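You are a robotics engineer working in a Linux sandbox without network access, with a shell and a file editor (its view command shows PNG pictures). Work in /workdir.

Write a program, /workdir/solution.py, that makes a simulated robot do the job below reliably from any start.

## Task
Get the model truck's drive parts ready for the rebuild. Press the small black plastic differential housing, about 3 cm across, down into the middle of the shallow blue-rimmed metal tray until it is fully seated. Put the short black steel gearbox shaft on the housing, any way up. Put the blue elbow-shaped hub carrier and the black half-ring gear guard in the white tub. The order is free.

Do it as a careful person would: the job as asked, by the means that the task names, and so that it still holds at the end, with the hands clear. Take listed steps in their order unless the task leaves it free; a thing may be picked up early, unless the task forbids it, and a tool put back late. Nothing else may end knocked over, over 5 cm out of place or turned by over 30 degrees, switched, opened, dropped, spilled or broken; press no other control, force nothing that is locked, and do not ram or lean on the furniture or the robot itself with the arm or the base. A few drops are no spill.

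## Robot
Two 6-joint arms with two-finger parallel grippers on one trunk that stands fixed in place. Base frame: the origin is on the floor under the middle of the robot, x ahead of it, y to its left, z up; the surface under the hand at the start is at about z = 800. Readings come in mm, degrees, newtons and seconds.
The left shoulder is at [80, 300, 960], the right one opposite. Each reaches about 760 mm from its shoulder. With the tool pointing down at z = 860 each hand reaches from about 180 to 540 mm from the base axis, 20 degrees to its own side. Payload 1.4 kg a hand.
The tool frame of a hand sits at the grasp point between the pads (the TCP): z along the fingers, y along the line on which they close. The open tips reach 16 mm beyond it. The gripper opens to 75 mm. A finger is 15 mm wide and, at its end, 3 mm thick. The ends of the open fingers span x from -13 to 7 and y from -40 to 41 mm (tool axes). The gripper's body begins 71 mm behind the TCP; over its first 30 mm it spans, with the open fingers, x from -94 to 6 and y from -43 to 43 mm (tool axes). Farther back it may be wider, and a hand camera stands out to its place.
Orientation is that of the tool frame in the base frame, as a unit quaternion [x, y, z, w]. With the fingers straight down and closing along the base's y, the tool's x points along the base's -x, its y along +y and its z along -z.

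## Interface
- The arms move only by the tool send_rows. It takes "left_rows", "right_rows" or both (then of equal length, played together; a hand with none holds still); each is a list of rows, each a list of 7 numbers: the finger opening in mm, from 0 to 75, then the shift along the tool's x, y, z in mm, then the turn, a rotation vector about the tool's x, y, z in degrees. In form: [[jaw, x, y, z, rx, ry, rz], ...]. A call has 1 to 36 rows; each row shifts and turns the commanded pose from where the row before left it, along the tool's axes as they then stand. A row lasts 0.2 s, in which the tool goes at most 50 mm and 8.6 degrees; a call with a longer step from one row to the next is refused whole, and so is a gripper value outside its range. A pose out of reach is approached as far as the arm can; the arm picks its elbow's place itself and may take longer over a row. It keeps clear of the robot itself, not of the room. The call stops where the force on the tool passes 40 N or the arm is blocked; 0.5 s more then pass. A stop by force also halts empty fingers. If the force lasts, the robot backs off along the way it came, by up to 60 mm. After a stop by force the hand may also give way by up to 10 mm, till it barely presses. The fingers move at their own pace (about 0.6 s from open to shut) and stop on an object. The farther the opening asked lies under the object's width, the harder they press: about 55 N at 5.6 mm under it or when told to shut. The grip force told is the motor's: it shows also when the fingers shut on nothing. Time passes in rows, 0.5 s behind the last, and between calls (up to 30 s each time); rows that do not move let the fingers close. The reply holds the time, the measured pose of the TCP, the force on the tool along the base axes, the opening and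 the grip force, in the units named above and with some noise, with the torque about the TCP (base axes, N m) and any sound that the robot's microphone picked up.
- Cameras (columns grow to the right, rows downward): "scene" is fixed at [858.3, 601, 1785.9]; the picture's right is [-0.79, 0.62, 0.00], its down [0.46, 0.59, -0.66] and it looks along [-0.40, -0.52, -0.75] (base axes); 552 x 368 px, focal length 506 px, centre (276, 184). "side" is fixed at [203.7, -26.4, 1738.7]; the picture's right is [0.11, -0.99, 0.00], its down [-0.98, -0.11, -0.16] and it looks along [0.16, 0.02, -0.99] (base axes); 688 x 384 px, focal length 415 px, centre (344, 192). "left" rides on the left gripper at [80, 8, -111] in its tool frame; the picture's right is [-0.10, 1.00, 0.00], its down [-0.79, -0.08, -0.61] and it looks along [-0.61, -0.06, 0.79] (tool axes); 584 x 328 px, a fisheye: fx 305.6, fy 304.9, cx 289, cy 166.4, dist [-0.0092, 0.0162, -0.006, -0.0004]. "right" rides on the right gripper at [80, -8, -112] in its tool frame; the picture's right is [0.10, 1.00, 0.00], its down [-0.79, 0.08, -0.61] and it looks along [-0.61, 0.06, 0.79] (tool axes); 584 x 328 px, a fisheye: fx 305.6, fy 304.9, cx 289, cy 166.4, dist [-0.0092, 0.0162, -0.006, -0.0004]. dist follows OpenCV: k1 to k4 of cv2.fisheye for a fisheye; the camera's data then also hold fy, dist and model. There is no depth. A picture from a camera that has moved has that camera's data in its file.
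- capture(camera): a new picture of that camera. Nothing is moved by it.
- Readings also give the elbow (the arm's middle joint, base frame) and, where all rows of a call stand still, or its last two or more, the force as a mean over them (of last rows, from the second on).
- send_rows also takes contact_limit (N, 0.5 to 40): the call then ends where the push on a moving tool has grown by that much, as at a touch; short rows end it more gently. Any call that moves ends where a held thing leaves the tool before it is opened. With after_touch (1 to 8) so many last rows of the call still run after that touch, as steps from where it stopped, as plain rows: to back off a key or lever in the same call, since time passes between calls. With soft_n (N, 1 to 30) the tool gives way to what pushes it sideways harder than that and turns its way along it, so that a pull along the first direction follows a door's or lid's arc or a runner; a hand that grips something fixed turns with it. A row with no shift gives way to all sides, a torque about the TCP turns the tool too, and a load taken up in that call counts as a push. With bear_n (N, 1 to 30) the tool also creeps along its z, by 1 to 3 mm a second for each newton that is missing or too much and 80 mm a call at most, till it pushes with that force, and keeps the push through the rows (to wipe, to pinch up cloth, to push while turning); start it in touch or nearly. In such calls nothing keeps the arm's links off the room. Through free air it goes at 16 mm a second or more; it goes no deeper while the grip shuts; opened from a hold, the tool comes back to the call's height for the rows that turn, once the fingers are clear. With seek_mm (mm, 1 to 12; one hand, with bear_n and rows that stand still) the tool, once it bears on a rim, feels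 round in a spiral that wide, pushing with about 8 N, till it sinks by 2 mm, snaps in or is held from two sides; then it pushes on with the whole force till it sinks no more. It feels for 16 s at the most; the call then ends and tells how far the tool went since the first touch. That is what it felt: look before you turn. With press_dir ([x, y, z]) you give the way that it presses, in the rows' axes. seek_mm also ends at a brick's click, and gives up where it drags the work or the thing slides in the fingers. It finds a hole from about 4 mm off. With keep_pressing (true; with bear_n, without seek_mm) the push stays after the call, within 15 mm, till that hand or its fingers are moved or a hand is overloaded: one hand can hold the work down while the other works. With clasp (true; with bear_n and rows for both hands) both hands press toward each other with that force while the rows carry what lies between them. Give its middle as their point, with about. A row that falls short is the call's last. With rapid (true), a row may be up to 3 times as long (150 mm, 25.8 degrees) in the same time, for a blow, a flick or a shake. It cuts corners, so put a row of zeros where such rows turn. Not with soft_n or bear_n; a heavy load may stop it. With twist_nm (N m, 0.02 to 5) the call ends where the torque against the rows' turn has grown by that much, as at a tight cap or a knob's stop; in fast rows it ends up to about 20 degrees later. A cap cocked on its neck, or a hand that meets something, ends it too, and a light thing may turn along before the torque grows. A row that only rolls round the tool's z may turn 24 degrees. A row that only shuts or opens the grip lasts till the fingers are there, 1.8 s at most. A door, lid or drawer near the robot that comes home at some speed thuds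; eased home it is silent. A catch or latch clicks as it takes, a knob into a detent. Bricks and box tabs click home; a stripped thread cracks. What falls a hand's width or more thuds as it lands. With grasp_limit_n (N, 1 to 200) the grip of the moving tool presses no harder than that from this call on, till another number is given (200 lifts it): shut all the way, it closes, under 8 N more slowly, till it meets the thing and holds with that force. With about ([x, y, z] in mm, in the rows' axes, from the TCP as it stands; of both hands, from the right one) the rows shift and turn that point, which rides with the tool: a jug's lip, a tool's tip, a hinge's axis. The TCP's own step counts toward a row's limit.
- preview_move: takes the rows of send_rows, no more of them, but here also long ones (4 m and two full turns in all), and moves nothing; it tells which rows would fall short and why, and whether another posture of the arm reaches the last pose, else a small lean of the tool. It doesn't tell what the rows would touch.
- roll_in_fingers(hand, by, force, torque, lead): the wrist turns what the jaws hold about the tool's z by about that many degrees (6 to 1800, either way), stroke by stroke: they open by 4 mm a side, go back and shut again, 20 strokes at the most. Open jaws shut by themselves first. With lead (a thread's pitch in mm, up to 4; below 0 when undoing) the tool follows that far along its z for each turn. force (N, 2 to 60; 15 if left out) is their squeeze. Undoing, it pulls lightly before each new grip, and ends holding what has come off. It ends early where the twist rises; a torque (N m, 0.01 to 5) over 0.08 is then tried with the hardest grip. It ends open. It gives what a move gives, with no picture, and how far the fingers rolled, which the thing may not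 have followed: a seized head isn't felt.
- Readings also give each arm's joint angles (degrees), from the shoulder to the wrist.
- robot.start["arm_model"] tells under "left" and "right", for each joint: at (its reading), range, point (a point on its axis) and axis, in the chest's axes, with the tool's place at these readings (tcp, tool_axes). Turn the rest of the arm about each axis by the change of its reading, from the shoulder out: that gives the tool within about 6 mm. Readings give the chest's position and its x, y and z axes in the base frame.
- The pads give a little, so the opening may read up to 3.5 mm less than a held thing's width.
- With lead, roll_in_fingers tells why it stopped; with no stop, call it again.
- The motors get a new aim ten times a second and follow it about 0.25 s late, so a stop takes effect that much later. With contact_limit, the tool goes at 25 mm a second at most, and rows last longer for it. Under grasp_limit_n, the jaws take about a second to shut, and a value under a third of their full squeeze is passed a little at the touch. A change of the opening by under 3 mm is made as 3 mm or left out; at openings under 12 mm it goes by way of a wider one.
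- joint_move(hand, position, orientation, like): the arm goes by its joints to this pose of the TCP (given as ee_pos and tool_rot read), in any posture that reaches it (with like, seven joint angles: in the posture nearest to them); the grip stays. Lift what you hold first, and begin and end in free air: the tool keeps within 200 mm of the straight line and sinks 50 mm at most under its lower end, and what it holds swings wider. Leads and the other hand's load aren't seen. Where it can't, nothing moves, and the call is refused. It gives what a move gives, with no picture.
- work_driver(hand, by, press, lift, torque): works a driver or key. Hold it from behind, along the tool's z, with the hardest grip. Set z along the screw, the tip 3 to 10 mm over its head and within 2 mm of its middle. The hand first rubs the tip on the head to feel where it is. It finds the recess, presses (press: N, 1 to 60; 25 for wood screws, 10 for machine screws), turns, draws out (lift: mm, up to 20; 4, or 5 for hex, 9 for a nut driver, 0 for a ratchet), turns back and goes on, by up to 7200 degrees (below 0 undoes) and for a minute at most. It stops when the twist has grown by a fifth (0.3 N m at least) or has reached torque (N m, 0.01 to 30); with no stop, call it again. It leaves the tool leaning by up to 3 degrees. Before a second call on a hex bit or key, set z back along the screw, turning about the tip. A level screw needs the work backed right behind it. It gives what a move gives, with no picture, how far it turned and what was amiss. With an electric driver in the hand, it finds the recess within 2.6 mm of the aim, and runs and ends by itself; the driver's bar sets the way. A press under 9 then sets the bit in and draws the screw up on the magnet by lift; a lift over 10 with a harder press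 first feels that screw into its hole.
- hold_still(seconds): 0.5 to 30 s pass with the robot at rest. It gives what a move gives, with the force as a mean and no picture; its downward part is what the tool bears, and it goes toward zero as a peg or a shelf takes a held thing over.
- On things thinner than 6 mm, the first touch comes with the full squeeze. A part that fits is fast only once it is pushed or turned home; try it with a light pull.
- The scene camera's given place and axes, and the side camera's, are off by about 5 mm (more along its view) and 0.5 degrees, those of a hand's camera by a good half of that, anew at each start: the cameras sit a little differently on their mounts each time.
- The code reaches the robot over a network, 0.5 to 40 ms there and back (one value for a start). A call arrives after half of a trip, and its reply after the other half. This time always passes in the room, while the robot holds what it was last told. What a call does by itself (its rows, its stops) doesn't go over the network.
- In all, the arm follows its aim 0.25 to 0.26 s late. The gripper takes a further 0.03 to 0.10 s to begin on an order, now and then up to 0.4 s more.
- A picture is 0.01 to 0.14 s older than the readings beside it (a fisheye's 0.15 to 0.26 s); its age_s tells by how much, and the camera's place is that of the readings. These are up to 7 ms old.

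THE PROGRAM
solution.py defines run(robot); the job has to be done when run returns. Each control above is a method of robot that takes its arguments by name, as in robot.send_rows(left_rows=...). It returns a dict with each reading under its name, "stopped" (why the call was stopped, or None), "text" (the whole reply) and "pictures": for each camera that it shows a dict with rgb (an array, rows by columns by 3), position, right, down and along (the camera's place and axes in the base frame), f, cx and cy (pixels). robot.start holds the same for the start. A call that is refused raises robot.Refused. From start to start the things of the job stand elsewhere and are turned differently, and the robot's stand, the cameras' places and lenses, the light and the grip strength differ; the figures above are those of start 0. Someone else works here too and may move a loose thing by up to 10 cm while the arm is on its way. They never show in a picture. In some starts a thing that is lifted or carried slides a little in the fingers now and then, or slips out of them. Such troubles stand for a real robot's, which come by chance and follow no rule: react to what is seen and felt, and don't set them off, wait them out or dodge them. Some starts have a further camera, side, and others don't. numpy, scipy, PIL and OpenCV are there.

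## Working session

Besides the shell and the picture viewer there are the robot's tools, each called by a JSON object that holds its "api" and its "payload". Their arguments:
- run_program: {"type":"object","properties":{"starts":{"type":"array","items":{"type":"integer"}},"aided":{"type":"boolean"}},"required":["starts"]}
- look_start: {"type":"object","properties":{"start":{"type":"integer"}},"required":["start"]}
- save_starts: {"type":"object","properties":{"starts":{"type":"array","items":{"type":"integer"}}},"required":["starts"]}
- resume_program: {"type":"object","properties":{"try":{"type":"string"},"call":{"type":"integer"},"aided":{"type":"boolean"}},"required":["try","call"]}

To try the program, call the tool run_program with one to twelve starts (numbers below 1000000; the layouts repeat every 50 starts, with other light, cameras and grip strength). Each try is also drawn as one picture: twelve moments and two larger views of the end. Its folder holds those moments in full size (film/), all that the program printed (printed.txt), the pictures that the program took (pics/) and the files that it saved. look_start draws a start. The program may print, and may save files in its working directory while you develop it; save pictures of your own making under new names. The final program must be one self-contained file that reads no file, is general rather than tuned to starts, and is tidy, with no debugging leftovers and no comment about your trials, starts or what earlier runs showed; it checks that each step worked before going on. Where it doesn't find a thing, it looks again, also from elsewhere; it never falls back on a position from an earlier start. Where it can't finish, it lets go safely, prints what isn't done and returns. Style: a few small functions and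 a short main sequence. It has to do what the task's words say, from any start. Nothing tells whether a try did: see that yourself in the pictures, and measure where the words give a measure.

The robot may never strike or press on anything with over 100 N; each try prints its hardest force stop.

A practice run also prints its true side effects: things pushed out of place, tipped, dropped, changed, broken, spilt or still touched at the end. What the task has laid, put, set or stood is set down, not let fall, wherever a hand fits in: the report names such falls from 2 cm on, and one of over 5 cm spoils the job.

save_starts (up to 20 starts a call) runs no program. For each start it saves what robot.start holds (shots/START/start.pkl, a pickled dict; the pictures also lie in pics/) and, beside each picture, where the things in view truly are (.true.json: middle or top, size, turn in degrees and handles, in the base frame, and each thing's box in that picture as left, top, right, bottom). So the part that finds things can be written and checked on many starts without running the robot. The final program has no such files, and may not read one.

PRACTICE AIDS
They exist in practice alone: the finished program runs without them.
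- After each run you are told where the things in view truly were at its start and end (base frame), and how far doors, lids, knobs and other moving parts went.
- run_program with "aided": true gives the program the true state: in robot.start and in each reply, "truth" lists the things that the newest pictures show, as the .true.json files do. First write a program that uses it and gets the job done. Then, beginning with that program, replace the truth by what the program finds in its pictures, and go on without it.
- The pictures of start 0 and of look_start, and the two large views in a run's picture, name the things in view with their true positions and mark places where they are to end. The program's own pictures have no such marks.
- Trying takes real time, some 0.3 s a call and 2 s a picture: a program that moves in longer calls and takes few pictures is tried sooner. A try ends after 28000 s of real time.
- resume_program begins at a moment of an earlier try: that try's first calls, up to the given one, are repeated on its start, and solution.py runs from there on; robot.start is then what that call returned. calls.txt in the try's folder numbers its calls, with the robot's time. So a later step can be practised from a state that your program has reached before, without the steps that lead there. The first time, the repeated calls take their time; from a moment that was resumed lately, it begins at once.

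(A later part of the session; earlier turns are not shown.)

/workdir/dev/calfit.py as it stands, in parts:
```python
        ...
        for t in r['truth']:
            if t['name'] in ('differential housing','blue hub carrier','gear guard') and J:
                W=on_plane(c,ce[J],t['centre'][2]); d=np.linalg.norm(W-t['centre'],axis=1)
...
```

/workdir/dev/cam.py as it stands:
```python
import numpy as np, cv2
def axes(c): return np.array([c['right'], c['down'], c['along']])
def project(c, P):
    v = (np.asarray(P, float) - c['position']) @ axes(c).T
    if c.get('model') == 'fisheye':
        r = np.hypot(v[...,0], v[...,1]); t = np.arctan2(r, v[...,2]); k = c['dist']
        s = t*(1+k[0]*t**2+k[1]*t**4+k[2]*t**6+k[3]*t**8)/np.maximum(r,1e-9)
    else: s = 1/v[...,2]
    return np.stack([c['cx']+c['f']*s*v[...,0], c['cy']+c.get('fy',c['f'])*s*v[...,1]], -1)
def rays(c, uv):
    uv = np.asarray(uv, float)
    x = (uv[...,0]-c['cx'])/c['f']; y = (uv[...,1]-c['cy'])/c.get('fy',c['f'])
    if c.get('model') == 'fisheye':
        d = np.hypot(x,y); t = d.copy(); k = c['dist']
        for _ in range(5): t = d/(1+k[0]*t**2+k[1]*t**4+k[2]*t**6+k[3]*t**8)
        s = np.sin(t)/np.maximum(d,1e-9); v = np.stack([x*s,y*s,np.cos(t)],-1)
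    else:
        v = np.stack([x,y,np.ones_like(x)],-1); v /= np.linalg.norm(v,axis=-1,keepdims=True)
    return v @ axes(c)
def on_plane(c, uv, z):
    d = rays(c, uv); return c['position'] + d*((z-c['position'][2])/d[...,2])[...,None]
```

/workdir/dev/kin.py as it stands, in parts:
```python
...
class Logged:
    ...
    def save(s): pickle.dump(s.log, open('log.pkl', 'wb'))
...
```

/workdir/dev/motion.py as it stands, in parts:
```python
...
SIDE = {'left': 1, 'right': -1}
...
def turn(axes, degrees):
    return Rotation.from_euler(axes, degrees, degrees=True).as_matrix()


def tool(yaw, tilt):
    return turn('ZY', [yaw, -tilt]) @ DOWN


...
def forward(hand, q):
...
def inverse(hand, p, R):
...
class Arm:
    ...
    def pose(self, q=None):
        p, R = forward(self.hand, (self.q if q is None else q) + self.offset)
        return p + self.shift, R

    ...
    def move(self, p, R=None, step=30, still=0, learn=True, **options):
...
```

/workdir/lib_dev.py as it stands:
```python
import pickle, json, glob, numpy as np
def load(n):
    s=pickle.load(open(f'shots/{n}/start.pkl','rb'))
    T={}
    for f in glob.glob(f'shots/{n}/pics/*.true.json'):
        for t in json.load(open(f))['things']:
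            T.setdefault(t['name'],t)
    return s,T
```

View /workdir/v/a.png

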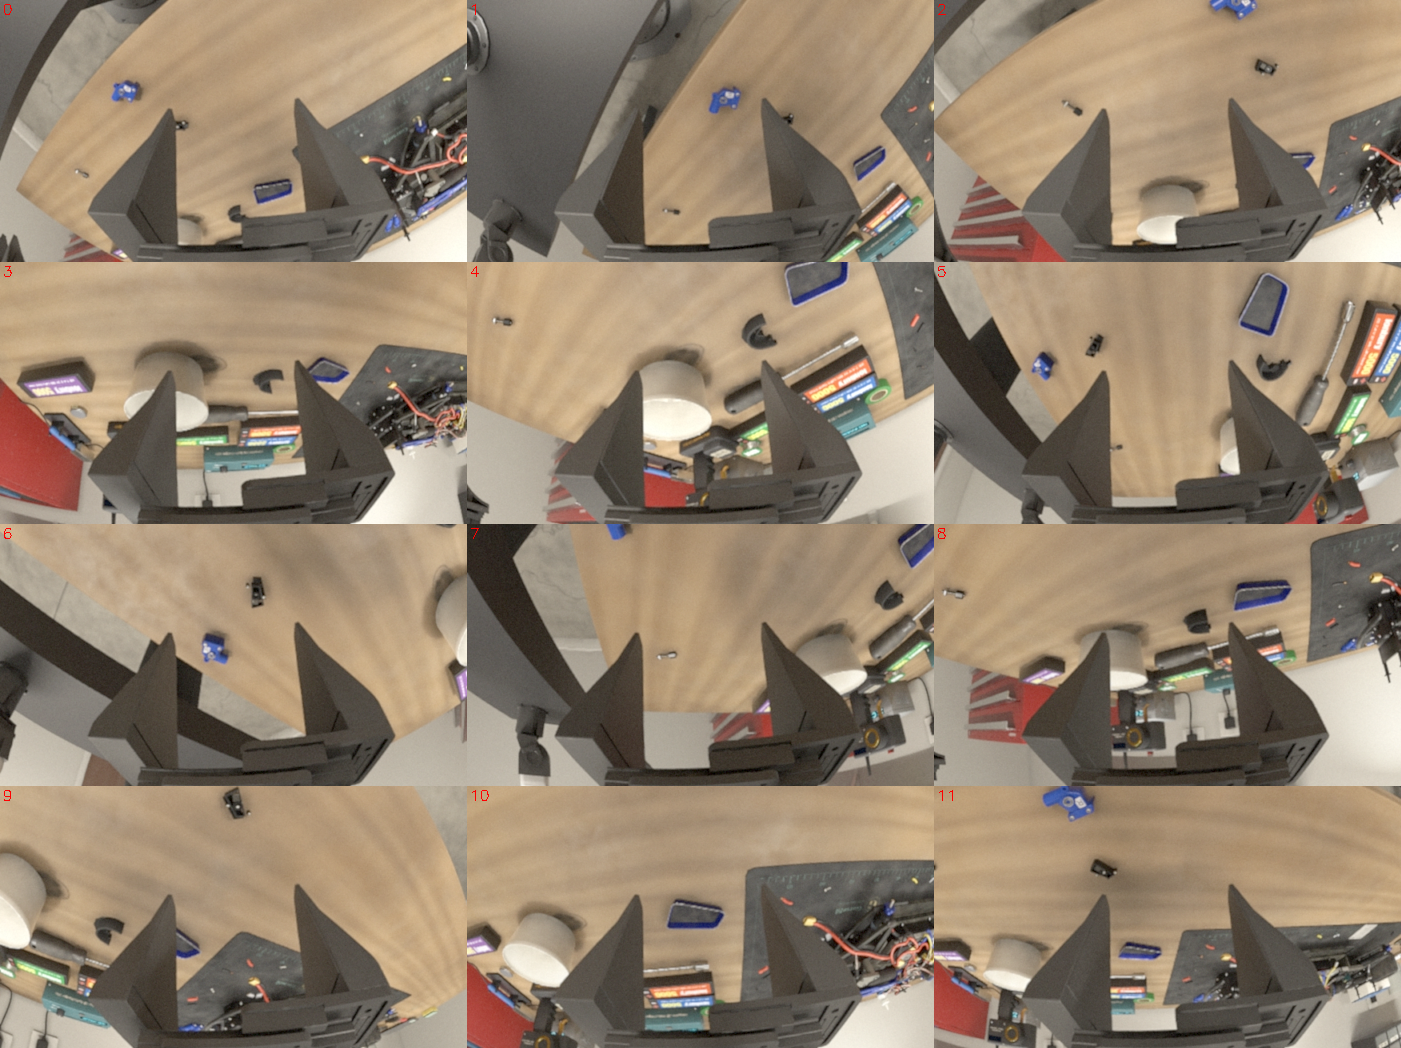

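```bash
cd /workdir; cat > dev/cal1.py <<'E'
import sys; sys.path.insert(0,'/workdir/dev')
import pickle, time, cv2, numpy as np
from motion import *
from cam import *
from kin import pose
from scipy.optimize import least_squares
np.set_printoptions(suppress=True,linewidth=200)
def load(run):
    L=pickle.load(open(run+'/log.pkl','rb')); s=L[0][2]; V={}; M={}
    for h in SIDE:
        p,R=pose(s,h); c=s['pictures'][h]; M[h]=(R.T@(c['position']-p),R.T@axes(c).T,inverse(h,p,R)); V[h]=[]
    for n,k,r in L:
        if n=='capture' and k['camera'] in SIDE:
            h=k['camera']; c=r['pictures'][h]; R=axes(c).T@M[h][1].T; p=c['position']-R@M[h][0]
            V[h].append(dict(c=c,q=inverse(h,p,R),h=h))
    T={}
    for t in s['truth']:
        T.setdefault(t['name']+(' top' if 'top' in t else ''),t)
    return V,M,T
def features(V):
    mx=np.percentile([v['c']['rgb'].max(2) for v in V],85,axis=0)
    free=cv2.erode((mx>95).astype(np.uint8),np.ones((11,11)))
    sift=cv2.SIFT_create(contrastThreshold=0.02)
    for v in V:
        g=cv2.cvtColor(v['c']['rgb'],cv2.COLOR_RGB2GRAY); g=(255*(g/255.)**0.7).astype(np.uint8)
        kp,de=sift.detectAndCompute(g,free)
        v['uv']=np.array([k.pt for k in kp])-0.25; v['de']=np.sqrt(de/de.sum(1,keepdims=True)); v['d']=rays(v['c'],v['uv'])@axes(v['c']).T
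def match(V):
    out=[]
    for a in range(len(V)):
        for b in range(a):
            S=V[a]['de']@V[b]['de'].T; j=S.argmax(1); d=np.sqrt(2-2*np.partition(S,-2,1)[:,-2:].clip(0,1))
            ia=np.flatnonzero((d[:,1]<0.75*d[:,0])&(S.argmax(0)[j]==np.arange(len(j))))
            out.append(np.c_[np.full(len(ia),a),np.full(len(ia),b),V[a]['d'][ia],V[b]['d'][j[ia]]])
    out=np.vstack(out); return out[:,0].astype(int),out[:,1].astype(int),out[:,2:5],out[:,5:8]
PR=np.r_[.3,.3,.3,4,4,4,4,4,4,.3,.3,.3,2.5,2.5,2.5]
NOISE=np.array([.16,.06,.06,.12,.25,.12])
def cams(h,M,Q,x,mode=0):
    d=x[:6]; p,R=forward(h,Q+d); t=x[6:9]-(forward(h,M[2]+d)[0]-forward(h,M[2])[0])
    if mode==1: t=turn('z',(Q[:,0]-M[2][0])[:,None])@t
    if mode==2: t=R@(forward(h,M[2]+d)[1].T@t)
    return p+t+R@(M[0]+x[12:15]), R@turn('xyz',x[9:12])@M[1]
def epi(o,A,m):
    a,b,da,db=m; u=np.einsum('nij,nj->ni',A[a],da); v=np.einsum('nij,nj->ni',A[b],db); t=o[b]-o[a]
    n1,n2=np.cross(t,u),np.cross(t,v)
    return np.degrees((n1*v).sum(1)/np.sqrt((n1**2).sum(1)+(n2**2).sum(1)))
def calibrate(h,V,M,m,mode=0):
    Q=np.array([v['q'] for v in V]); x=np.zeros(15)
    def f(x,s,m):
        n=x[15:].reshape(-1,6)*NOISE if len(x)>15 else 0
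        e=epi(*cams(h,M,Q+n,x[:15]*PR,mode),m)/s
        return np.r_[np.sign(e)*np.sqrt(2*np.log1p(e*e/2)),x]
    for s in (2,.7,.25): x=least_squares(f,x,args=(s,m),method='lm',max_nfev=300,ftol=1e-4).x
    ok=np.abs(epi(*cams(h,M,Q,x*PR,mode),m))<.8; m=[k[ok] for k in m]
    x=np.r_[x,np.zeros(6*len(V))]
    r=least_squares(f,x,args=(.08,m),method='lm',max_nfev=1000,ftol=1e-4); x=r.x
    C=np.sqrt(np.diag(np.linalg.inv(r.jac.T@r.jac)))[:15]*PR
    e=epi(*cams(h,M,Q+x[15:].reshape(-1,6)*NOISE,x[:15]*PR,mode),m)
    return x[:15]*PR,x[15:].reshape(-1,6)*NOISE,r.cost,C,(len(ok),ok.sum(),np.median(np.abs(e)).round(3),np.bincount(np.r_[m[0],m[1]],minlength=len(V)))
if __name__=='__main__':
  for n in range(8):
    V,M,T=load(f'runs/018_start{n}')
    for h in SIDE:
        t0=time.time(); features(V[h]); m=match(V[h]); res=[calibrate(h,V[h],M[h],m,mode) for mode in (0,1,2)]
        x,nz,c,C,info=res[0]
        print(n,h,x.round(1),'cost',[round(r[2]) for r in res],info[:3],info[3].min(),nz.std(0).round(2),round(time.time()-t0,1))
  print(C.round(2))
E
python dev/cal1.py
```

```text
0 left [ 0.  -0.   0.4  0.6 -0.6  1.3  0.   0.   0.  -0.1 -0.4  0.  -1.7 -0.3  1.7] cost [613, 602, 613] (1267, np.int64(949), np.float64(0.057)) 68 [0.14 0.05 0.04 0.09 0.17 0.05] 1.7
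0 right [ 0.  -0.1  0.   3.5 -0.2  1.1  0.   0.   0.   0.1  0.2 -0.1  2.1  1.9 -2.7] cost [518, 535, 523] (1403, np.int64(1034), np.float64(0.045)) 78 [0.11 0.04 0.04 0.13 0.14 0.06] 1.7
1 left [ 0.  -0.   0.1 -1.   1.7 -1.2  0.   0.   0.   0.   0.3 -0.   2.5  1.4 -1.3] cost [667, 671, 667] (1620, np.int64(1315), np.float64(0.048)) 74 [0.12 0.04 0.02 0.09 0.16 0.08] 1.8
1 right [-0.  -0.3 -0.   1.4 -0.3 -0.7  0.   0.   0.   0.1 -0.1  0.1  1.1 -2.3  1.9] cost [440, 438, 441] (1196, np.int64(899), np.float64(0.048)) 63 [0.08 0.04 0.03 0.1  0.16 0.04] 1.6
2 left [-0.  -0.2  0.3 -0.   0.2  1.7  0.   0.   0.  -0.  -0.3 -0.1 -3.6  2.1 -1.7] cost [610, 610, 614] (1446, np.int64(1033), np.float64(0.053)) 74 [0.14 0.03 0.03 0.1  0.11 0.07] 2.0
2 right [ 0.  -0.2  0.4  0.5  0.8 -3.6  0.   0.   0.  -0.  -0.  -0.1  0.2  1.8 -1.2] cost [569, 563, 568] (1476, np.int64(1096), np.float64(0.044)) 82 [0.11 0.03 0.02 0.1  0.13 0.05] 1.7
3 left [ 0.  -0.3  0.   1.6  0.6  0.6  0.   0.   0.  -0.2 -0.2  0.   0.6 -1.1  0.4] cost [473, 478, 482] (1180, np.int64(835), np.float64(0.053)) 27 [0.12 0.04 0.03 0.1  0.11 0.07] 1.6
3 right [ 0.  -0.4  0.1  1.3  0.7 -2.5  0.   0.   0.   0.1 -0.2 -0.1 -0.4  2.1 -2.1] cost [431, 432, 431] (1091, np.int64(773), np.float64(0.049)) 42 [0.08 0.04 0.03 0.09 0.18 0.09] 1.6
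4 left [-0.  -0.   0.2  2.5  1.2 -3.7  0.   0.   0.   0.1 -0.  -0.1  1.4  1.4 -1.9] cost [632, 632, 635] (1597, np.int64(1214), np.float64(0.044)) 75 [0.14 0.04 0.03 0.12 0.11 0.08] 1.7
4 right [-0.  -0.1 -0.2  4.2  0.5 -3.1  0.   0.   0.   0.  -0.   0.  -3.3 -1.2 -2.7] cost [359, 374, 363] (1132, np.int64(619), np.float64(0.046)) 27 [0.09 0.04 0.05 0.13 0.3  0.08] 1.9
5 left [ 0.  -0.3  0.2 -1.   3.  -0.1  0.   0.   0.   0.  -0.1 -0.   0.3  1.5  0. ] cost [608, 609, 610] (1488, np.int64(1095), np.float64(0.049)) 70 [0.12 0.04 0.03 0.11 0.17 0.05] 1.9
5 right [ 0.  -0.3  0.1 -0.9 -1.3  3.3  0.   0.   0.  -0.1 -0.2 -0.  -1.9  1.5 -0.3] cost [455, 447, 452] (1349, np.int64(996), np.float64(0.041)) 87 [0.13 0.04 0.03 0.08 0.2  0.1 ] 1.6
6 left [-0.  -0.4 -0.2 -4.8  1.4 -7.   0.   0.   0.   0.3 -0.1  0.  -0.9 -1.6  0.6] cost [695, 702, 706] (1670, np.int64(1136), np.float64(0.053)) 72 [0.13 0.07 0.06 0.14 0.19 0.12] 2.0
6 right [ 0.  -0.3  0.1 -3.9 -0.1  0.5  0.   0.   0.   0.1  0.   0.   1.7 -0.7 -3.3] cost [609, 598, 612] (1567, np.int64(1162), np.float64(0.047)) 77 [0.11 0.03 0.02 0.08 0.12 0.07] 1.8
7 left [-0.  -0.   0.1 -2.3  0.7  1.5  0.   0.   0.   0.2 -0.1  0.   1.7 -0.1 -1.1] cost [566, 559, 567] (1558, np.int64(1191), np.float64(0.045)) 69 [0.1  0.04 0.03 0.08 0.11 0.07] 1.6
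7 right [ 0.  -0.1  0.4 -1.2 -0.2  4.   0.   0.   0.   0.1 -0.1  0.  -0.9 -0.6 -3. ] cost [575, 571, 575] (1430, np.int64(1070), np.float64(0.046)) 86 [0.11 0.02 0.02 0.08 0.14 0.07] 1.7
[0.3  0.23 0.19 0.23 0.14 0.31 4.   4.   4.   0.07 0.09 0.29 0.52 0.66 0.9 ]
```

```bash
cd /workdir; cat > dev/ortho1.py <<'E'
from cal1 import *
from PIL import Image
out={}
for n in range(8):
    V,M,T=load(f'runs/018_start{n}')
    for h in SIDE:
        features(V[h]); x,nz,*_=calibrate(h,V[h],M[h],match(V[h]))
        o,A=cams(h,M[h],np.array([v['q'] for v in V[h]])+nz,x)
        mx=np.percentile([v['c']['rgb'].max(2) for v in V[h]],85,axis=0); free=cv2.erode((mx>95).astype(np.uint8),np.ones((9,9)))
        out[n,h]=[dict(v['c'],position=o[i],right=A[i][:,0],down=A[i][:,1],along=A[i][:,2],free=free,q=v['q']+nz[i]) for i,v in enumerate(V[h])],x,M[h],T
pickle.dump(out,open('v/survey.pkl','wb'))
E
python dev/ortho1.py; cat > dev/ortho2.py <<'E'
from cal1 import *
from PIL import Image
D=pickle.load(open('v/survey.pkl','rb'))
X,Y=np.meshgrid(np.arange(780,150,-1.5),np.arange(330,-330,-1.5),indexing='ij')
P=np.stack([X,Y,0*X+806],-1); ims=[]
for n in range(6):
    st=[]
    for h in ('left',) if n%2 else ('right',):
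        for c in D[n,h][0]:
            uv=project(c,P).astype('f4'); im=cv2.remap(c['rgb'],uv[...,0],uv[...,1],1).astype('f4'); ok=cv2.remap(c['free'],uv[...,0],uv[...,1],0)>0
            ok&=rays(c,uv)[...,2]<-.4
            im[~ok]=np.nan; st.append(im)
    ims.append(np.nan_to_num(np.nanmedian(st,0)))
Image.fromarray(np.vstack([np.hstack(ims[:3]),np.hstack(ims[3:])]).astype('u1')).save('v/a.png')
E
python dev/ortho2.py 2>&1 | grep -v -i warn
```

```text
  ims.append(np.nan_to_num(np.nanmedian(st,0)))
```

View /workdir/v/a.png

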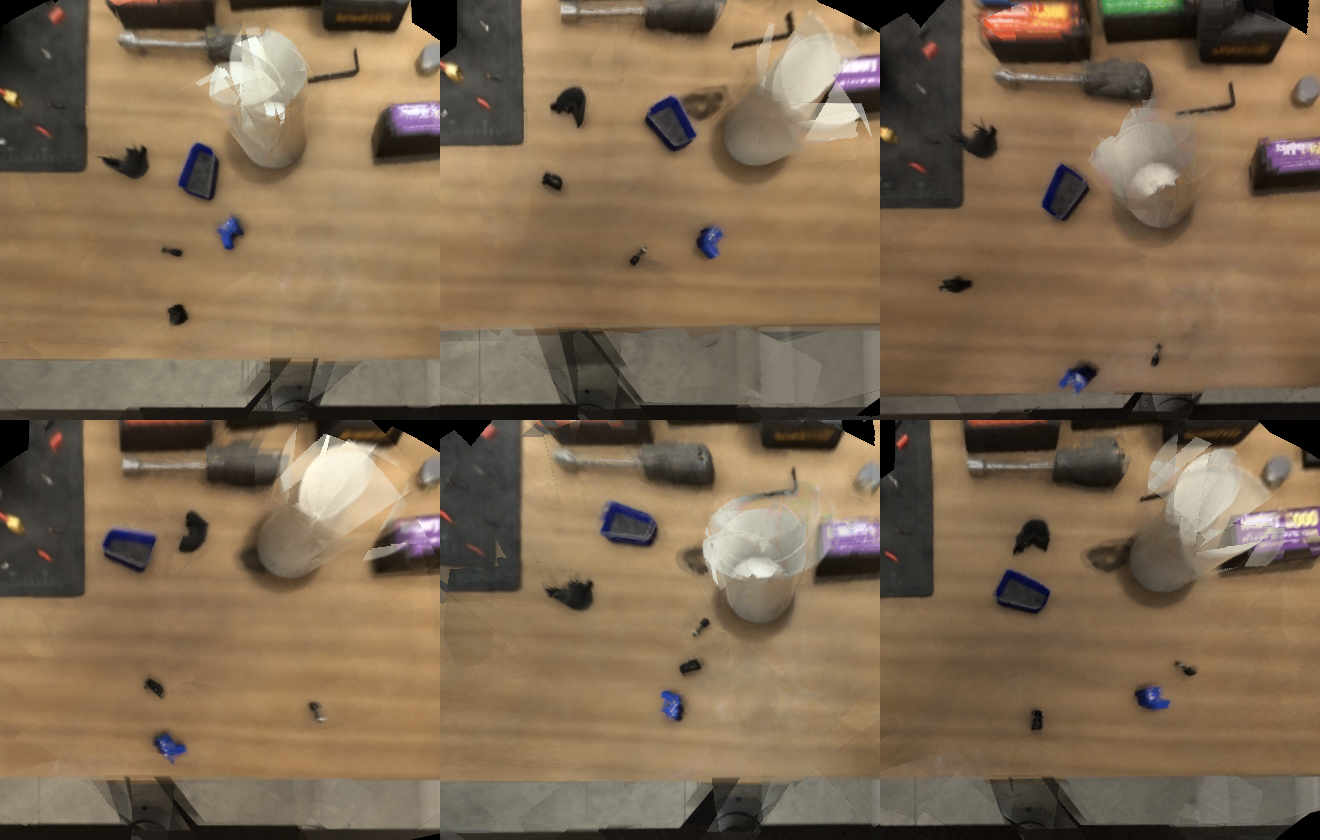

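```bash
cd /workdir; cat > /tmp/o.py <<'E'
import sys; sys.path.insert(0,'/workdir/dev'); sys.path.insert(0,'/workdir')
from cal1 import *
from PIL import Image
import lib_dev, warnings; warnings.simplefilter('ignore')
D=pickle.load(open('v/survey.pkl','rb')); ims=[]
for n in range(8):
    t=D[n,'right'][3]['screw tub']['centre']
    X,Y=np.meshgrid(t[0]+np.arange(85,-85,-1),t[1]+np.arange(85,-85,-1),indexing='ij'); P=np.stack([X,Y,0*X+867],-1); st=[]
    for c in D[n,'right'][0]:
        uv=project(c,P).astype('f4'); im=cv2.remap(c['rgb'],uv[...,0],uv[...,1],1).astype('f4'); ok=cv2.remap(c['free'],uv[...,0],uv[...,1],0)>0
        ok&=rays(c,uv)[...,2]<-.3; im[~ok]=np.nan; st.append(im)
    ims.append(np.nan_to_num(np.nanmedian(st,0)))
rows=[np.hstack(ims)]; ims=[]
for n in range(40):
    s,T=lib_dev.load(n); t=T['gear guard']['centre']; c=s['pictures']['side']
    X,Y=np.meshgrid(t[0]+np.arange(85,-85,-1),t[1]+np.arange(85,-85,-1),indexing='ij'); uv=project(c,np.stack([X,Y,0*X+806],-1)).astype('f4')
    im=cv2.remap(c['rgb'],uv[...,0],uv[...,1],cv2.INTER_CUBIC); cv2.putText(im,str(n),(2,14),0,.5,(255,255,0)); ims.append(im)
rows+=[np.hstack(ims[i:i+8]) for i in range(0,40,8)]
Image.fromarray(np.vstack(rows).astype('u1')).save('v/a.png')
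E
python /tmp/o.py
```

```text
(no output)
```

View /workdir/v/a.png

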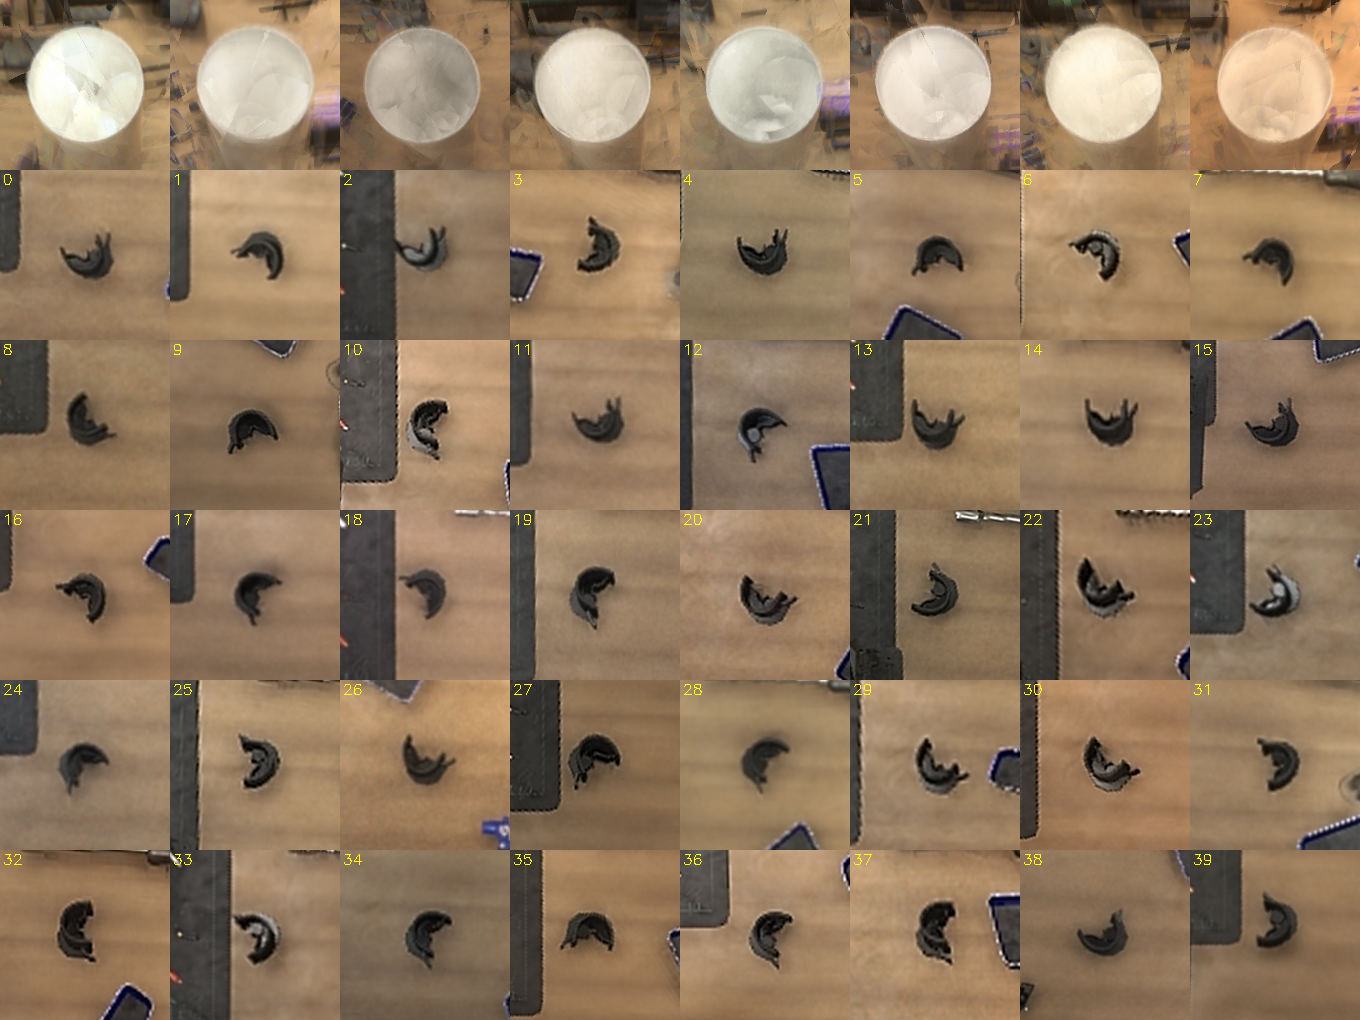

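```bash
cd /workdir; cat > /tmp/o.py <<'E'
import sys; sys.path.insert(0,'/workdir/dev'); sys.path.insert(0,'/workdir')
from cal1 import *
from PIL import Image
D=pickle.load(open('v/survey.pkl','rb')); rows=[]
for n,h in ((0,'left'),(1,'right'),(2,'left'),(4,'right'),(6,'left'),(7,'right')):
    V,x,M,T=D[n,h]; row=[]
    X,Y=np.meshgrid(np.arange(300,600,10),np.arange(-200,200,10)); P=np.stack([X,Y,0*X+800],-1).reshape(-1,3); S=[]
    for c in V:
        uv=project(c,P).round().astype(int); ok=(uv>0).all(1)&(uv<[584,328]).all(1); uv=uv[ok]; uv=uv[c['free'][uv[:,1],uv[:,0]]>0]; S.append(c['rgb'][uv[:,1],uv[:,0]])
    w=np.median(np.vstack(S),0); fing=np.median(V[0]['rgb'][V[0]['free']==0],0)
    print(n,w,(w[0]/w[2]).round(2),fing,(fing[0]/fing[2]).round(2),[int(np.median(s[:,0])) for s in S if len(s)])
    for N in ('gearbox shaft','differential housing','gear guard','blue parts tray top'):
        t=T[N].get('centre',T[N].get('top')); best=None
        for c in V:
            uv=project(c,t); d=np.linalg.norm(c['position']-t)
            if 25<uv[0]<560 and 25<uv[1]<300 and c['free'][int(uv[1])-15:int(uv[1])+15,int(uv[0])-15:int(uv[0])+15].all() and (best is None or d<best[0]): best=d,c,uv
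        if best is None: row.append(np.zeros((180,360,3))); continue
        d,c,uv=best; s=int(60*305/d*(1.5 if 'tray' in N else 1))
        im=cv2.getRectSubPix(c['rgb'],(s,s),tuple(uv)).astype('f4'); k=w[0]/w[2]/1.6
        wd=(im[...,0]-k*im[...,2]); wd/=np.percentile(wd,80)
        row+=[cv2.resize(im,(180,180),interpolation=cv2.INTER_CUBIC),cv2.resize(np.dstack([wd*200+30]*3),(180,180),interpolation=cv2.INTER_CUBIC)]
    rows.append(np.hstack(row))
Image.fromarray(np.vstack(rows).clip(0,255).astype('u1')).save('v/a.png')
E
python /tmp/o.py
```

```text
0 [147. 121.  90.] 1.63 [53. 51. 47.] 1.13 [144, 140, 142, 139, 148, 144, 147, 153, 159, 148, 145, 156]
1 [157. 126.  92.] 1.71 [49. 44. 39.] 1.26 [172, 136, 155, 150, 145, 175, 172, 148, 152, 183, 149, 161]
2 [133. 108.  81.] 1.64 [39. 37. 35.] 1.11 [123, 128, 130, 129, 143, 147, 134, 135, 129, 127, 146, 129]
4 [151. 126.  93.] 1.62 [48. 46. 43.] 1.12 [163, 150, 147, 155, 150, 158, 138, 148, 148, 156, 142, 160]
6 [149. 122.  89.] 1.67 [51. 48. 43.] 1.19 [148, 148, 141, 137, 167, 152, 152, 150, 158, 133, 159, 160]
7 [167. 116.  74.] 2.26 [51. 40. 30.] 1.7 [169, 164, 167, 178, 167, 161, 189, 158, 162, 180, 160, 165]
```

View /workdir/v/a.png

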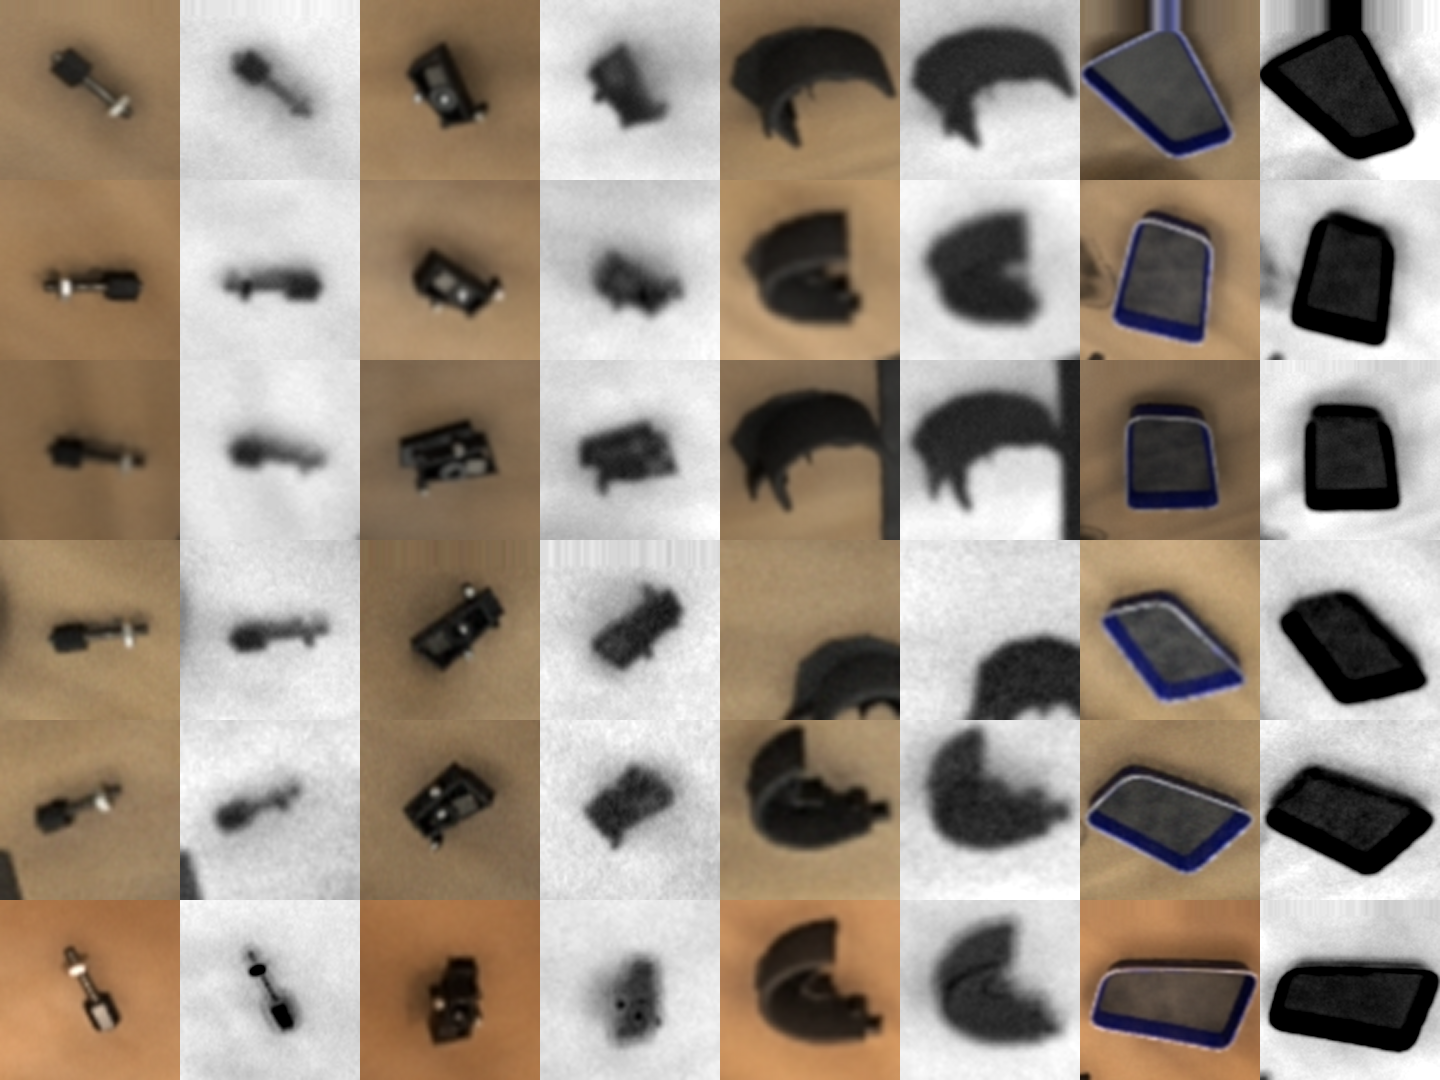

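```bash
cd /workdir; python - <<'E'
from lib_dev import *
import collections
C=collections.Counter()
for n in range(40):
    s,T=load(n)
    for h in ('left','right'):
        c=s['pictures'][h]; C[h,c.get('model'),c['rgb'].shape,round(c['f']),round(c['cx']),round(c['cy'])]+=1
print(C)
E
cat > dev/see.py <<'E'
import cv2
import numpy as np
from motion import turn, wrap

TABLE = 800.0


def prism(outline, low, high, taper=1.0):
    """Corners of an upright convex piece; taper scales its foot."""
    xy = np.reshape(outline, (-1, 2)).astype(float)
    return np.r_[np.c_[xy * taper, np.full(len(xy), low)], np.c_[xy, np.full(len(xy), high)]]


def circle(radius, x=0.0, y=0.0, n=12):
    a = np.arange(n) * 2 * np.pi / n
    return np.c_[x + radius * np.cos(a), y + radius * np.sin(a)]


def hand_pieces(opening):
    """Convex pieces of the gripper in tool axes: fingers, rails, body, camera stalk and camera."""
    h = opening / 2
    finger = [(16, -3, 3), (0, -21, 8), (-12, -35, 13), (-33, -60, 30), (-45, -70, 32)]
    pieces = [np.array([(x, side * y, z) for z, back, thick in pair for x in (back, 7.5) for y in (h, h + thick)])
              for pair in zip(finger, finger[1:]) for side in (1, -1)]
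    boxes = [(-94, 8, h + 33, -65, -45), (-94, 8, 43, -180, -65), (8, 74, 16, -129, -113), (74, 106, 24, -135, -102)]
    return pieces + [prism([x0, -y, x1, -y, x1, y, x0, y], z0, z1) for x0, x1, y, z0, z1 in boxes]


def ramp(value, zero, one):
    return np.clip((value - zero) / (one - zero), 0, 1)


def blur(image, sigma):
    return cv2.GaussianBlur(image, (0, 0), sigma)


class View:
    def __init__(self, picture, at, axes, hand):
        self.picture, self.at, self.axes = picture, at, axes
        self.free = np.ones(picture['rgb'].shape[:2], np.float32)
        for piece in hand:
            mids = (piece[:, None] + piece).reshape(-1, 3) / 2
            cv2.fillConvexPoly(self.free, cv2.convexHull(self.pixels(mids).astype(np.int32)), 0)
        self.maps = self.colour_maps()
        self.free = cv2.erode(self.free, np.ones((7, 7)))

    def pixels(self, points):
        c, v = self.picture, (points - self.at) @ self.axes
        r = np.hypot(v[..., 0], v[..., 1]) + 1e-9
        t = np.arctan2(r, v[..., 2])
        s = t * np.polyval([*c['dist'][::-1], 1], np.minimum(t * t, 1.5)) / r
        return np.stack([c['cx'] + c['f'] * s * v[..., 0], c['cy'] + c['fy'] * s * v[..., 1]], -1).astype(np.float32)

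    def sample(self, name, points):
        uv = self.pixels(points)
        return [cv2.remap(image, uv, None, cv2.INTER_LINEAR) for image in (self.maps[name], self.free)]

    def colour_maps(self):
        rgb = self.picture['rgb'].astype(np.float32) + 1
        red, blue, soft = rgb[..., 0], rgb[..., 2], blur(rgb, 1.5)
        warmth = soft[..., 0] / soft[..., 2]
        grey = np.median(warmth[self.free == 0])
        wood = np.median(soft[(warmth > 1.2 * grey) & (warmth < 1.8 * grey)], axis=0)
        tint = wood[0] / wood[2]
        bare = ((np.abs(warmth / tint - 1) < 0.15) & (soft[..., 0] > 0.45 * wood[0])).astype(np.float32)
        bare = cv2.erode(bare, np.ones((5, 5)))
        ground = (blur(red * bare, 6) + 0.01 * wood[0]) / (blur(bare, 6) + 0.01)
        neutral = red - blue * tint / 1.5
        cover = np.maximum(ramp(red / ground, 0.85, 0.3), ramp(3 * neutral / ground, 0.7, 0.25))
        blueness = ramp(neutral / wood[0], -0.05, -0.2)
        return {'cover': cover, 'blue': blueness, 'black': cover * (1 - blueness),
                'white': cover * ramp(blue / wood[2], 1.0, 1.4), 'light': rgb.max(2) / wood[0]}


class Patch:
    """An undistorted cut-out of a view, centred on a point."""
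    def __init__(self, view, name, centre, radius):
        distance = np.linalg.norm(centre - view.at)
        along = (centre - view.at) / distance
        right = np.cross(view.axes[:, 1], along)
        right /= np.linalg.norm(right)
        self.at, self.axes = view.at, np.c_[right, np.cross(along, right), along]
        self.f = min(view.picture['f'], 50 * distance / radius)
        self.scale = self.f / distance
        self.half = int(radius * self.scale)
        v, u = np.mgrid[-self.half:self.half + 1, -self.half:self.half + 1] / self.f
        self.points = view.at + np.dstack([u, v, np.ones_like(u)]) @ self.axes.T
        self.seen, self.free = view.sample(name, self.points)

    def draw(self, pieces):
        size = 2 * self.half + 1
        image = np.zeros((4 * size, 4 * size), np.uint8)
        for piece in pieces:
            v = (piece - self.at) @ self.axes
            if v[:, 2].min() > 10:
                uv = (v[:, :2] / v[:, 2:] * self.f + self.half) * 4 + 1.5
                cv2.fillConvexPoly(image, cv2.convexHull((uv * 16).astype(np.int32)), 255, shift=4)
        return blur(cv2.resize(image, (size, size), interpolation=cv2.INTER_AREA).astype(np.float32) / 255, 0.9)


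def placed(pieces, pose):
    R = turn('z', pose[3])
    return [piece @ R.T + pose[:3] for piece in pieces]


def fit(patches, pieces, pose, spread=(20, 20, 3, 40), rounds=8):
    start, pose, spread = np.array(pose, float), np.array(pose, float), np.array(spread, float)
    def misfit(pose):
        shape = placed(pieces, pose)
        return np.concatenate([((p.draw(shape) - p.seen) * p.free).ravel() for p in patches] + [(pose - start) / spread])
    for _ in range(rounds):
        e = misfit(pose)
        J = np.array([(misfit(pose + d) - misfit(pose - d)) / (2 * d.sum()) for d in np.diag([.4, .4, .4, 1.5])])
        step = np.linalg.solve(J @ J.T, -J @ e)
        pose += step
        if np.abs(step).max() < 0.1: break
    return pose
E
cat > dev/data.py <<'E'
import sys; sys.path.insert(0,'/workdir/dev')
import pickle, time, numpy as np, cv2
from see import *
from motion import forward
import cal1
from PIL import Image
np.set_printoptions(suppress=True,linewidth=200)
def survey():
    D=pickle.load(open('/workdir/v/survey.pkl','rb')); out={}
    for (n,h),(V,x,M,T) in D.items():
        L=[]
        for c in V:
            A=np.c_[c['right'],c['down'],c['along']]; R=A@(turn('xyz',x[9:12])@M[1]).T; p=c['position']-R@(M[0]+x[12:15])
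            v=View(c,c['position'],A,[pc@R.T+p for pc in hand_pieces(75)[:9]]); v.tool=p,R; L.append(v)
        out[n,h]=L,T
    return out
def show(rows,z=1):
    W=max(sum(i.shape[1] for i in r) for r in rows); out=[]
    for r in rows:
        H=max(i.shape[0] for i in r); r=[np.pad(i if i.ndim==3 else np.dstack([i*255]*3),((0,H-i.shape[0]),(0,0),(0,0))) for i in r]
        r=np.hstack(r); out.append(np.pad(r,((0,0),(0,W-r.shape[1]),(0,0))))
    Image.fromarray(cv2.resize(np.vstack(out).clip(0,255).astype('u1'),None,fx=z,fy=z,interpolation=cv2.INTER_NEAREST if z>=1 else cv2.INTER_AREA)).save('/workdir/v/a.png')
E
cat > /tmp/o.py <<'E'
import sys; sys.path.insert(0,'/workdir/dev')
from data import *
t=time.time(); D=survey(); print(time.time()-t)
rows=[]
for k,i in (((3,'left'),5),((7,'right'),4)):
    v=D[k][0][i]; im=v.picture['rgb'].astype('f4')*1.4
    p,R=v.tool
    for pc in hand_pieces(75)[:9]:
        uv=v.pixels(pc@R.T+p); cv2.polylines(im,[cv2.convexHull((uv*16).astype(np.int32))],True,(255,0,0),1,shift=4)
    rows.append([im,v.maps['cover']*(.5+.5*v.free)]); rows.append([v.maps['blue'],v.maps['white']])
show(rows)
E
python /tmp/o.py
```

```text
Counter({('left', 'fisheye', (328, 584, 3), 306, 289, 166): 40, ('right', 'fisheye', (328, 584, 3), 306, 289, 166): 40})
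3.9960036277770996
```

View /workdir/v/a.png

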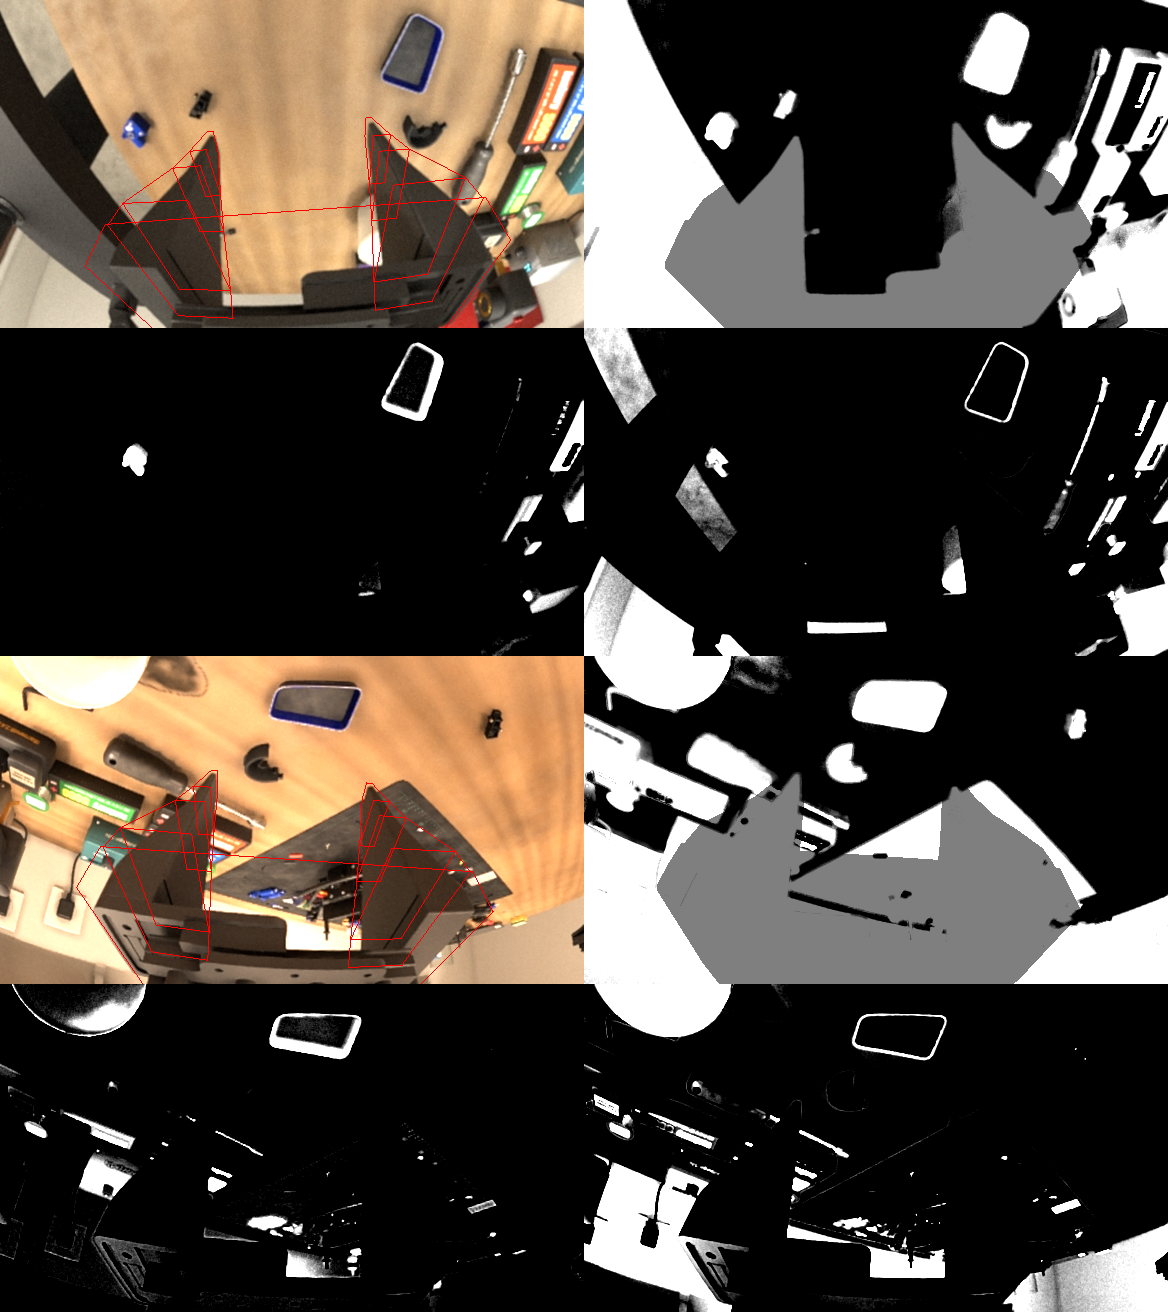

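```bash
cd /workdir; cat > solution.py <<'E'
import sys; sys.path.insert(0,'/workdir/dev')
from ex import *
def run(robot):
    robot = Logged(robot)
    try: main(robot)
    finally: robot.save()
def main(robot):
    A,B=Arm(robot,'left'),Arm(robot,'right')
    B.move([380,-170,985],tool(60,35),learn=False); A.jaw=30
    for yaw,t in ((-120,0),(-75,0),(-30,0),(15,0),(60,0)):
        A.move([430,10,860],tool(yaw,t),still=2,learn=False); robot.capture(camera='right'); robot.capture(camera='left')
    for j in (0,75):
        A.jaw=j; A.move([430,10,860],tool(-120,0),still=4,learn=False); robot.capture(camera='right'); robot.capture(camera='left')
E
python - <<'E'
import sys; sys.path.insert(0,'dev')
from ex import *
print(inverse('right',np.array([380,-170,985]),tool(60,35)))
for y in (-120,-30,60): print(inverse('left',np.array([430,10,860]),tool(y,0)))
E
```

```text
[ 15.13438083  90.90217452  93.45426585  61.05355953  23.86778217 -39.19100006]
[-43.3145166   38.33611152  43.669664    84.66644751   0.          76.6854834 ]
[-37.39823475  21.95068117  12.45687886  99.49380231   0.          -7.39823475]
[-32.72435346  41.9725827   50.23483421  81.73774849   0.         -92.72435346]
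```

{"api": "run_program", "payload": {"starts": [3], "aided": true}}

```text
start 3: the program ran to its end; ended at 27 s after 22 calls; force stops 0; side effects: none; picture: runs/019_start3/film.png
truly, at the start (base frame, mm): differential housing middle [378.0, 99.0, 806.0], turned -85.0 degrees; blue parts tray top [586.0, 137.0, 802.0], turned 67.0 degrees; gearbox shaft middle [340.0, -143.0, 805.0], turned -96.0 degrees; blue hub carrier middle [290.0, 78.0, 808.0], turned -68.0 degrees; screw tub middle [594.0, -110.0, 834.0], turned -180.0 degrees; gear guard middle [608.0, 40.0, 810.0], turned 155.0 degrees; swollen battery pack middle [575.0, -300.0, 815.0], turned -85.0 degrees; wire offcut middle [580.0, 265.0, 804.0], turned -90.0 degrees; front right wheel hub middle [567.0, 409.0, 854.0], turned to 0.0 degrees (shut 0.0, open 360.0); outer pack socket middle [626.0, 308.0, 806.0], turned -16.0 degrees; wire offcut middle [620.0, 246.0, 804.0], turned -90.0 degrees; black battery lead middle [643.0, 386.0, 852.0]; blue parts tray middle [583.0, 136.0, 806.0], turned 87.0 degrees; red battery lead middle [649.0, 384.0, 853.0]; wire offcut middle [562.0, 511.0, 804.0], turned -90.0 degrees; slanted shim middle [675.0, 360.0, 804.0], turned -108.0 degrees
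truly, at the end (base frame, mm): differential housing middle [408.0, 143.0, 806.0], turned -87.0 degrees; blue parts tray top [586.0, 137.0, 802.0], turned 67.0 degrees; gearbox shaft middle [340.0, -143.0, 805.0], turned -96.0 degrees; blue hub carrier middle [290.0, 78.0, 808.0], turned -68.0 degrees; screw tub middle [594.0, -110.0, 834.0], turned -180.0 degrees; gear guard middle [608.0, 40.0, 810.0], turned 155.0 degrees; blue parts tray middle [583.0, 136.0, 806.0], turned 87.0 degrees; nut driver middle [700.0, 30.0, 815.0], turned 86.0 degrees; swollen battery pack middle [575.0, -300.0, 815.0], turned -85.0 degrees; hex key middle [685.0, -160.0, 802.0], turned -80.0 degrees; battery pack middle [765.0, 80.0, 812.0], turned -89.0 degrees; outer pack socket middle [626.0, 308.0, 806.0], turned -16.0 degrees; steering wheel middle [741.0, -175.0, 952.0], turned to -0.0 degrees (shut -35.0, open 35.0); battery pack middle [800.0, -80.0, 812.0], turned -86.0 degrees; open tin of tip tinner middle [695.0, -315.0, 805.0], turned -90.0 degrees; battery pack middle [820.0, 80.0, 812.0], turned -92.0 degrees
truly, parts that move: front right wheel hub turns from 0 (shut) to 360 (open) degrees: 0 at the start, 0 to 0 on the way, 0 at the end; steering wheel turns from -35 (shut) to 35 (open) degrees: -0 at the start, -0 to -0 on the way, -0 at the end
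```

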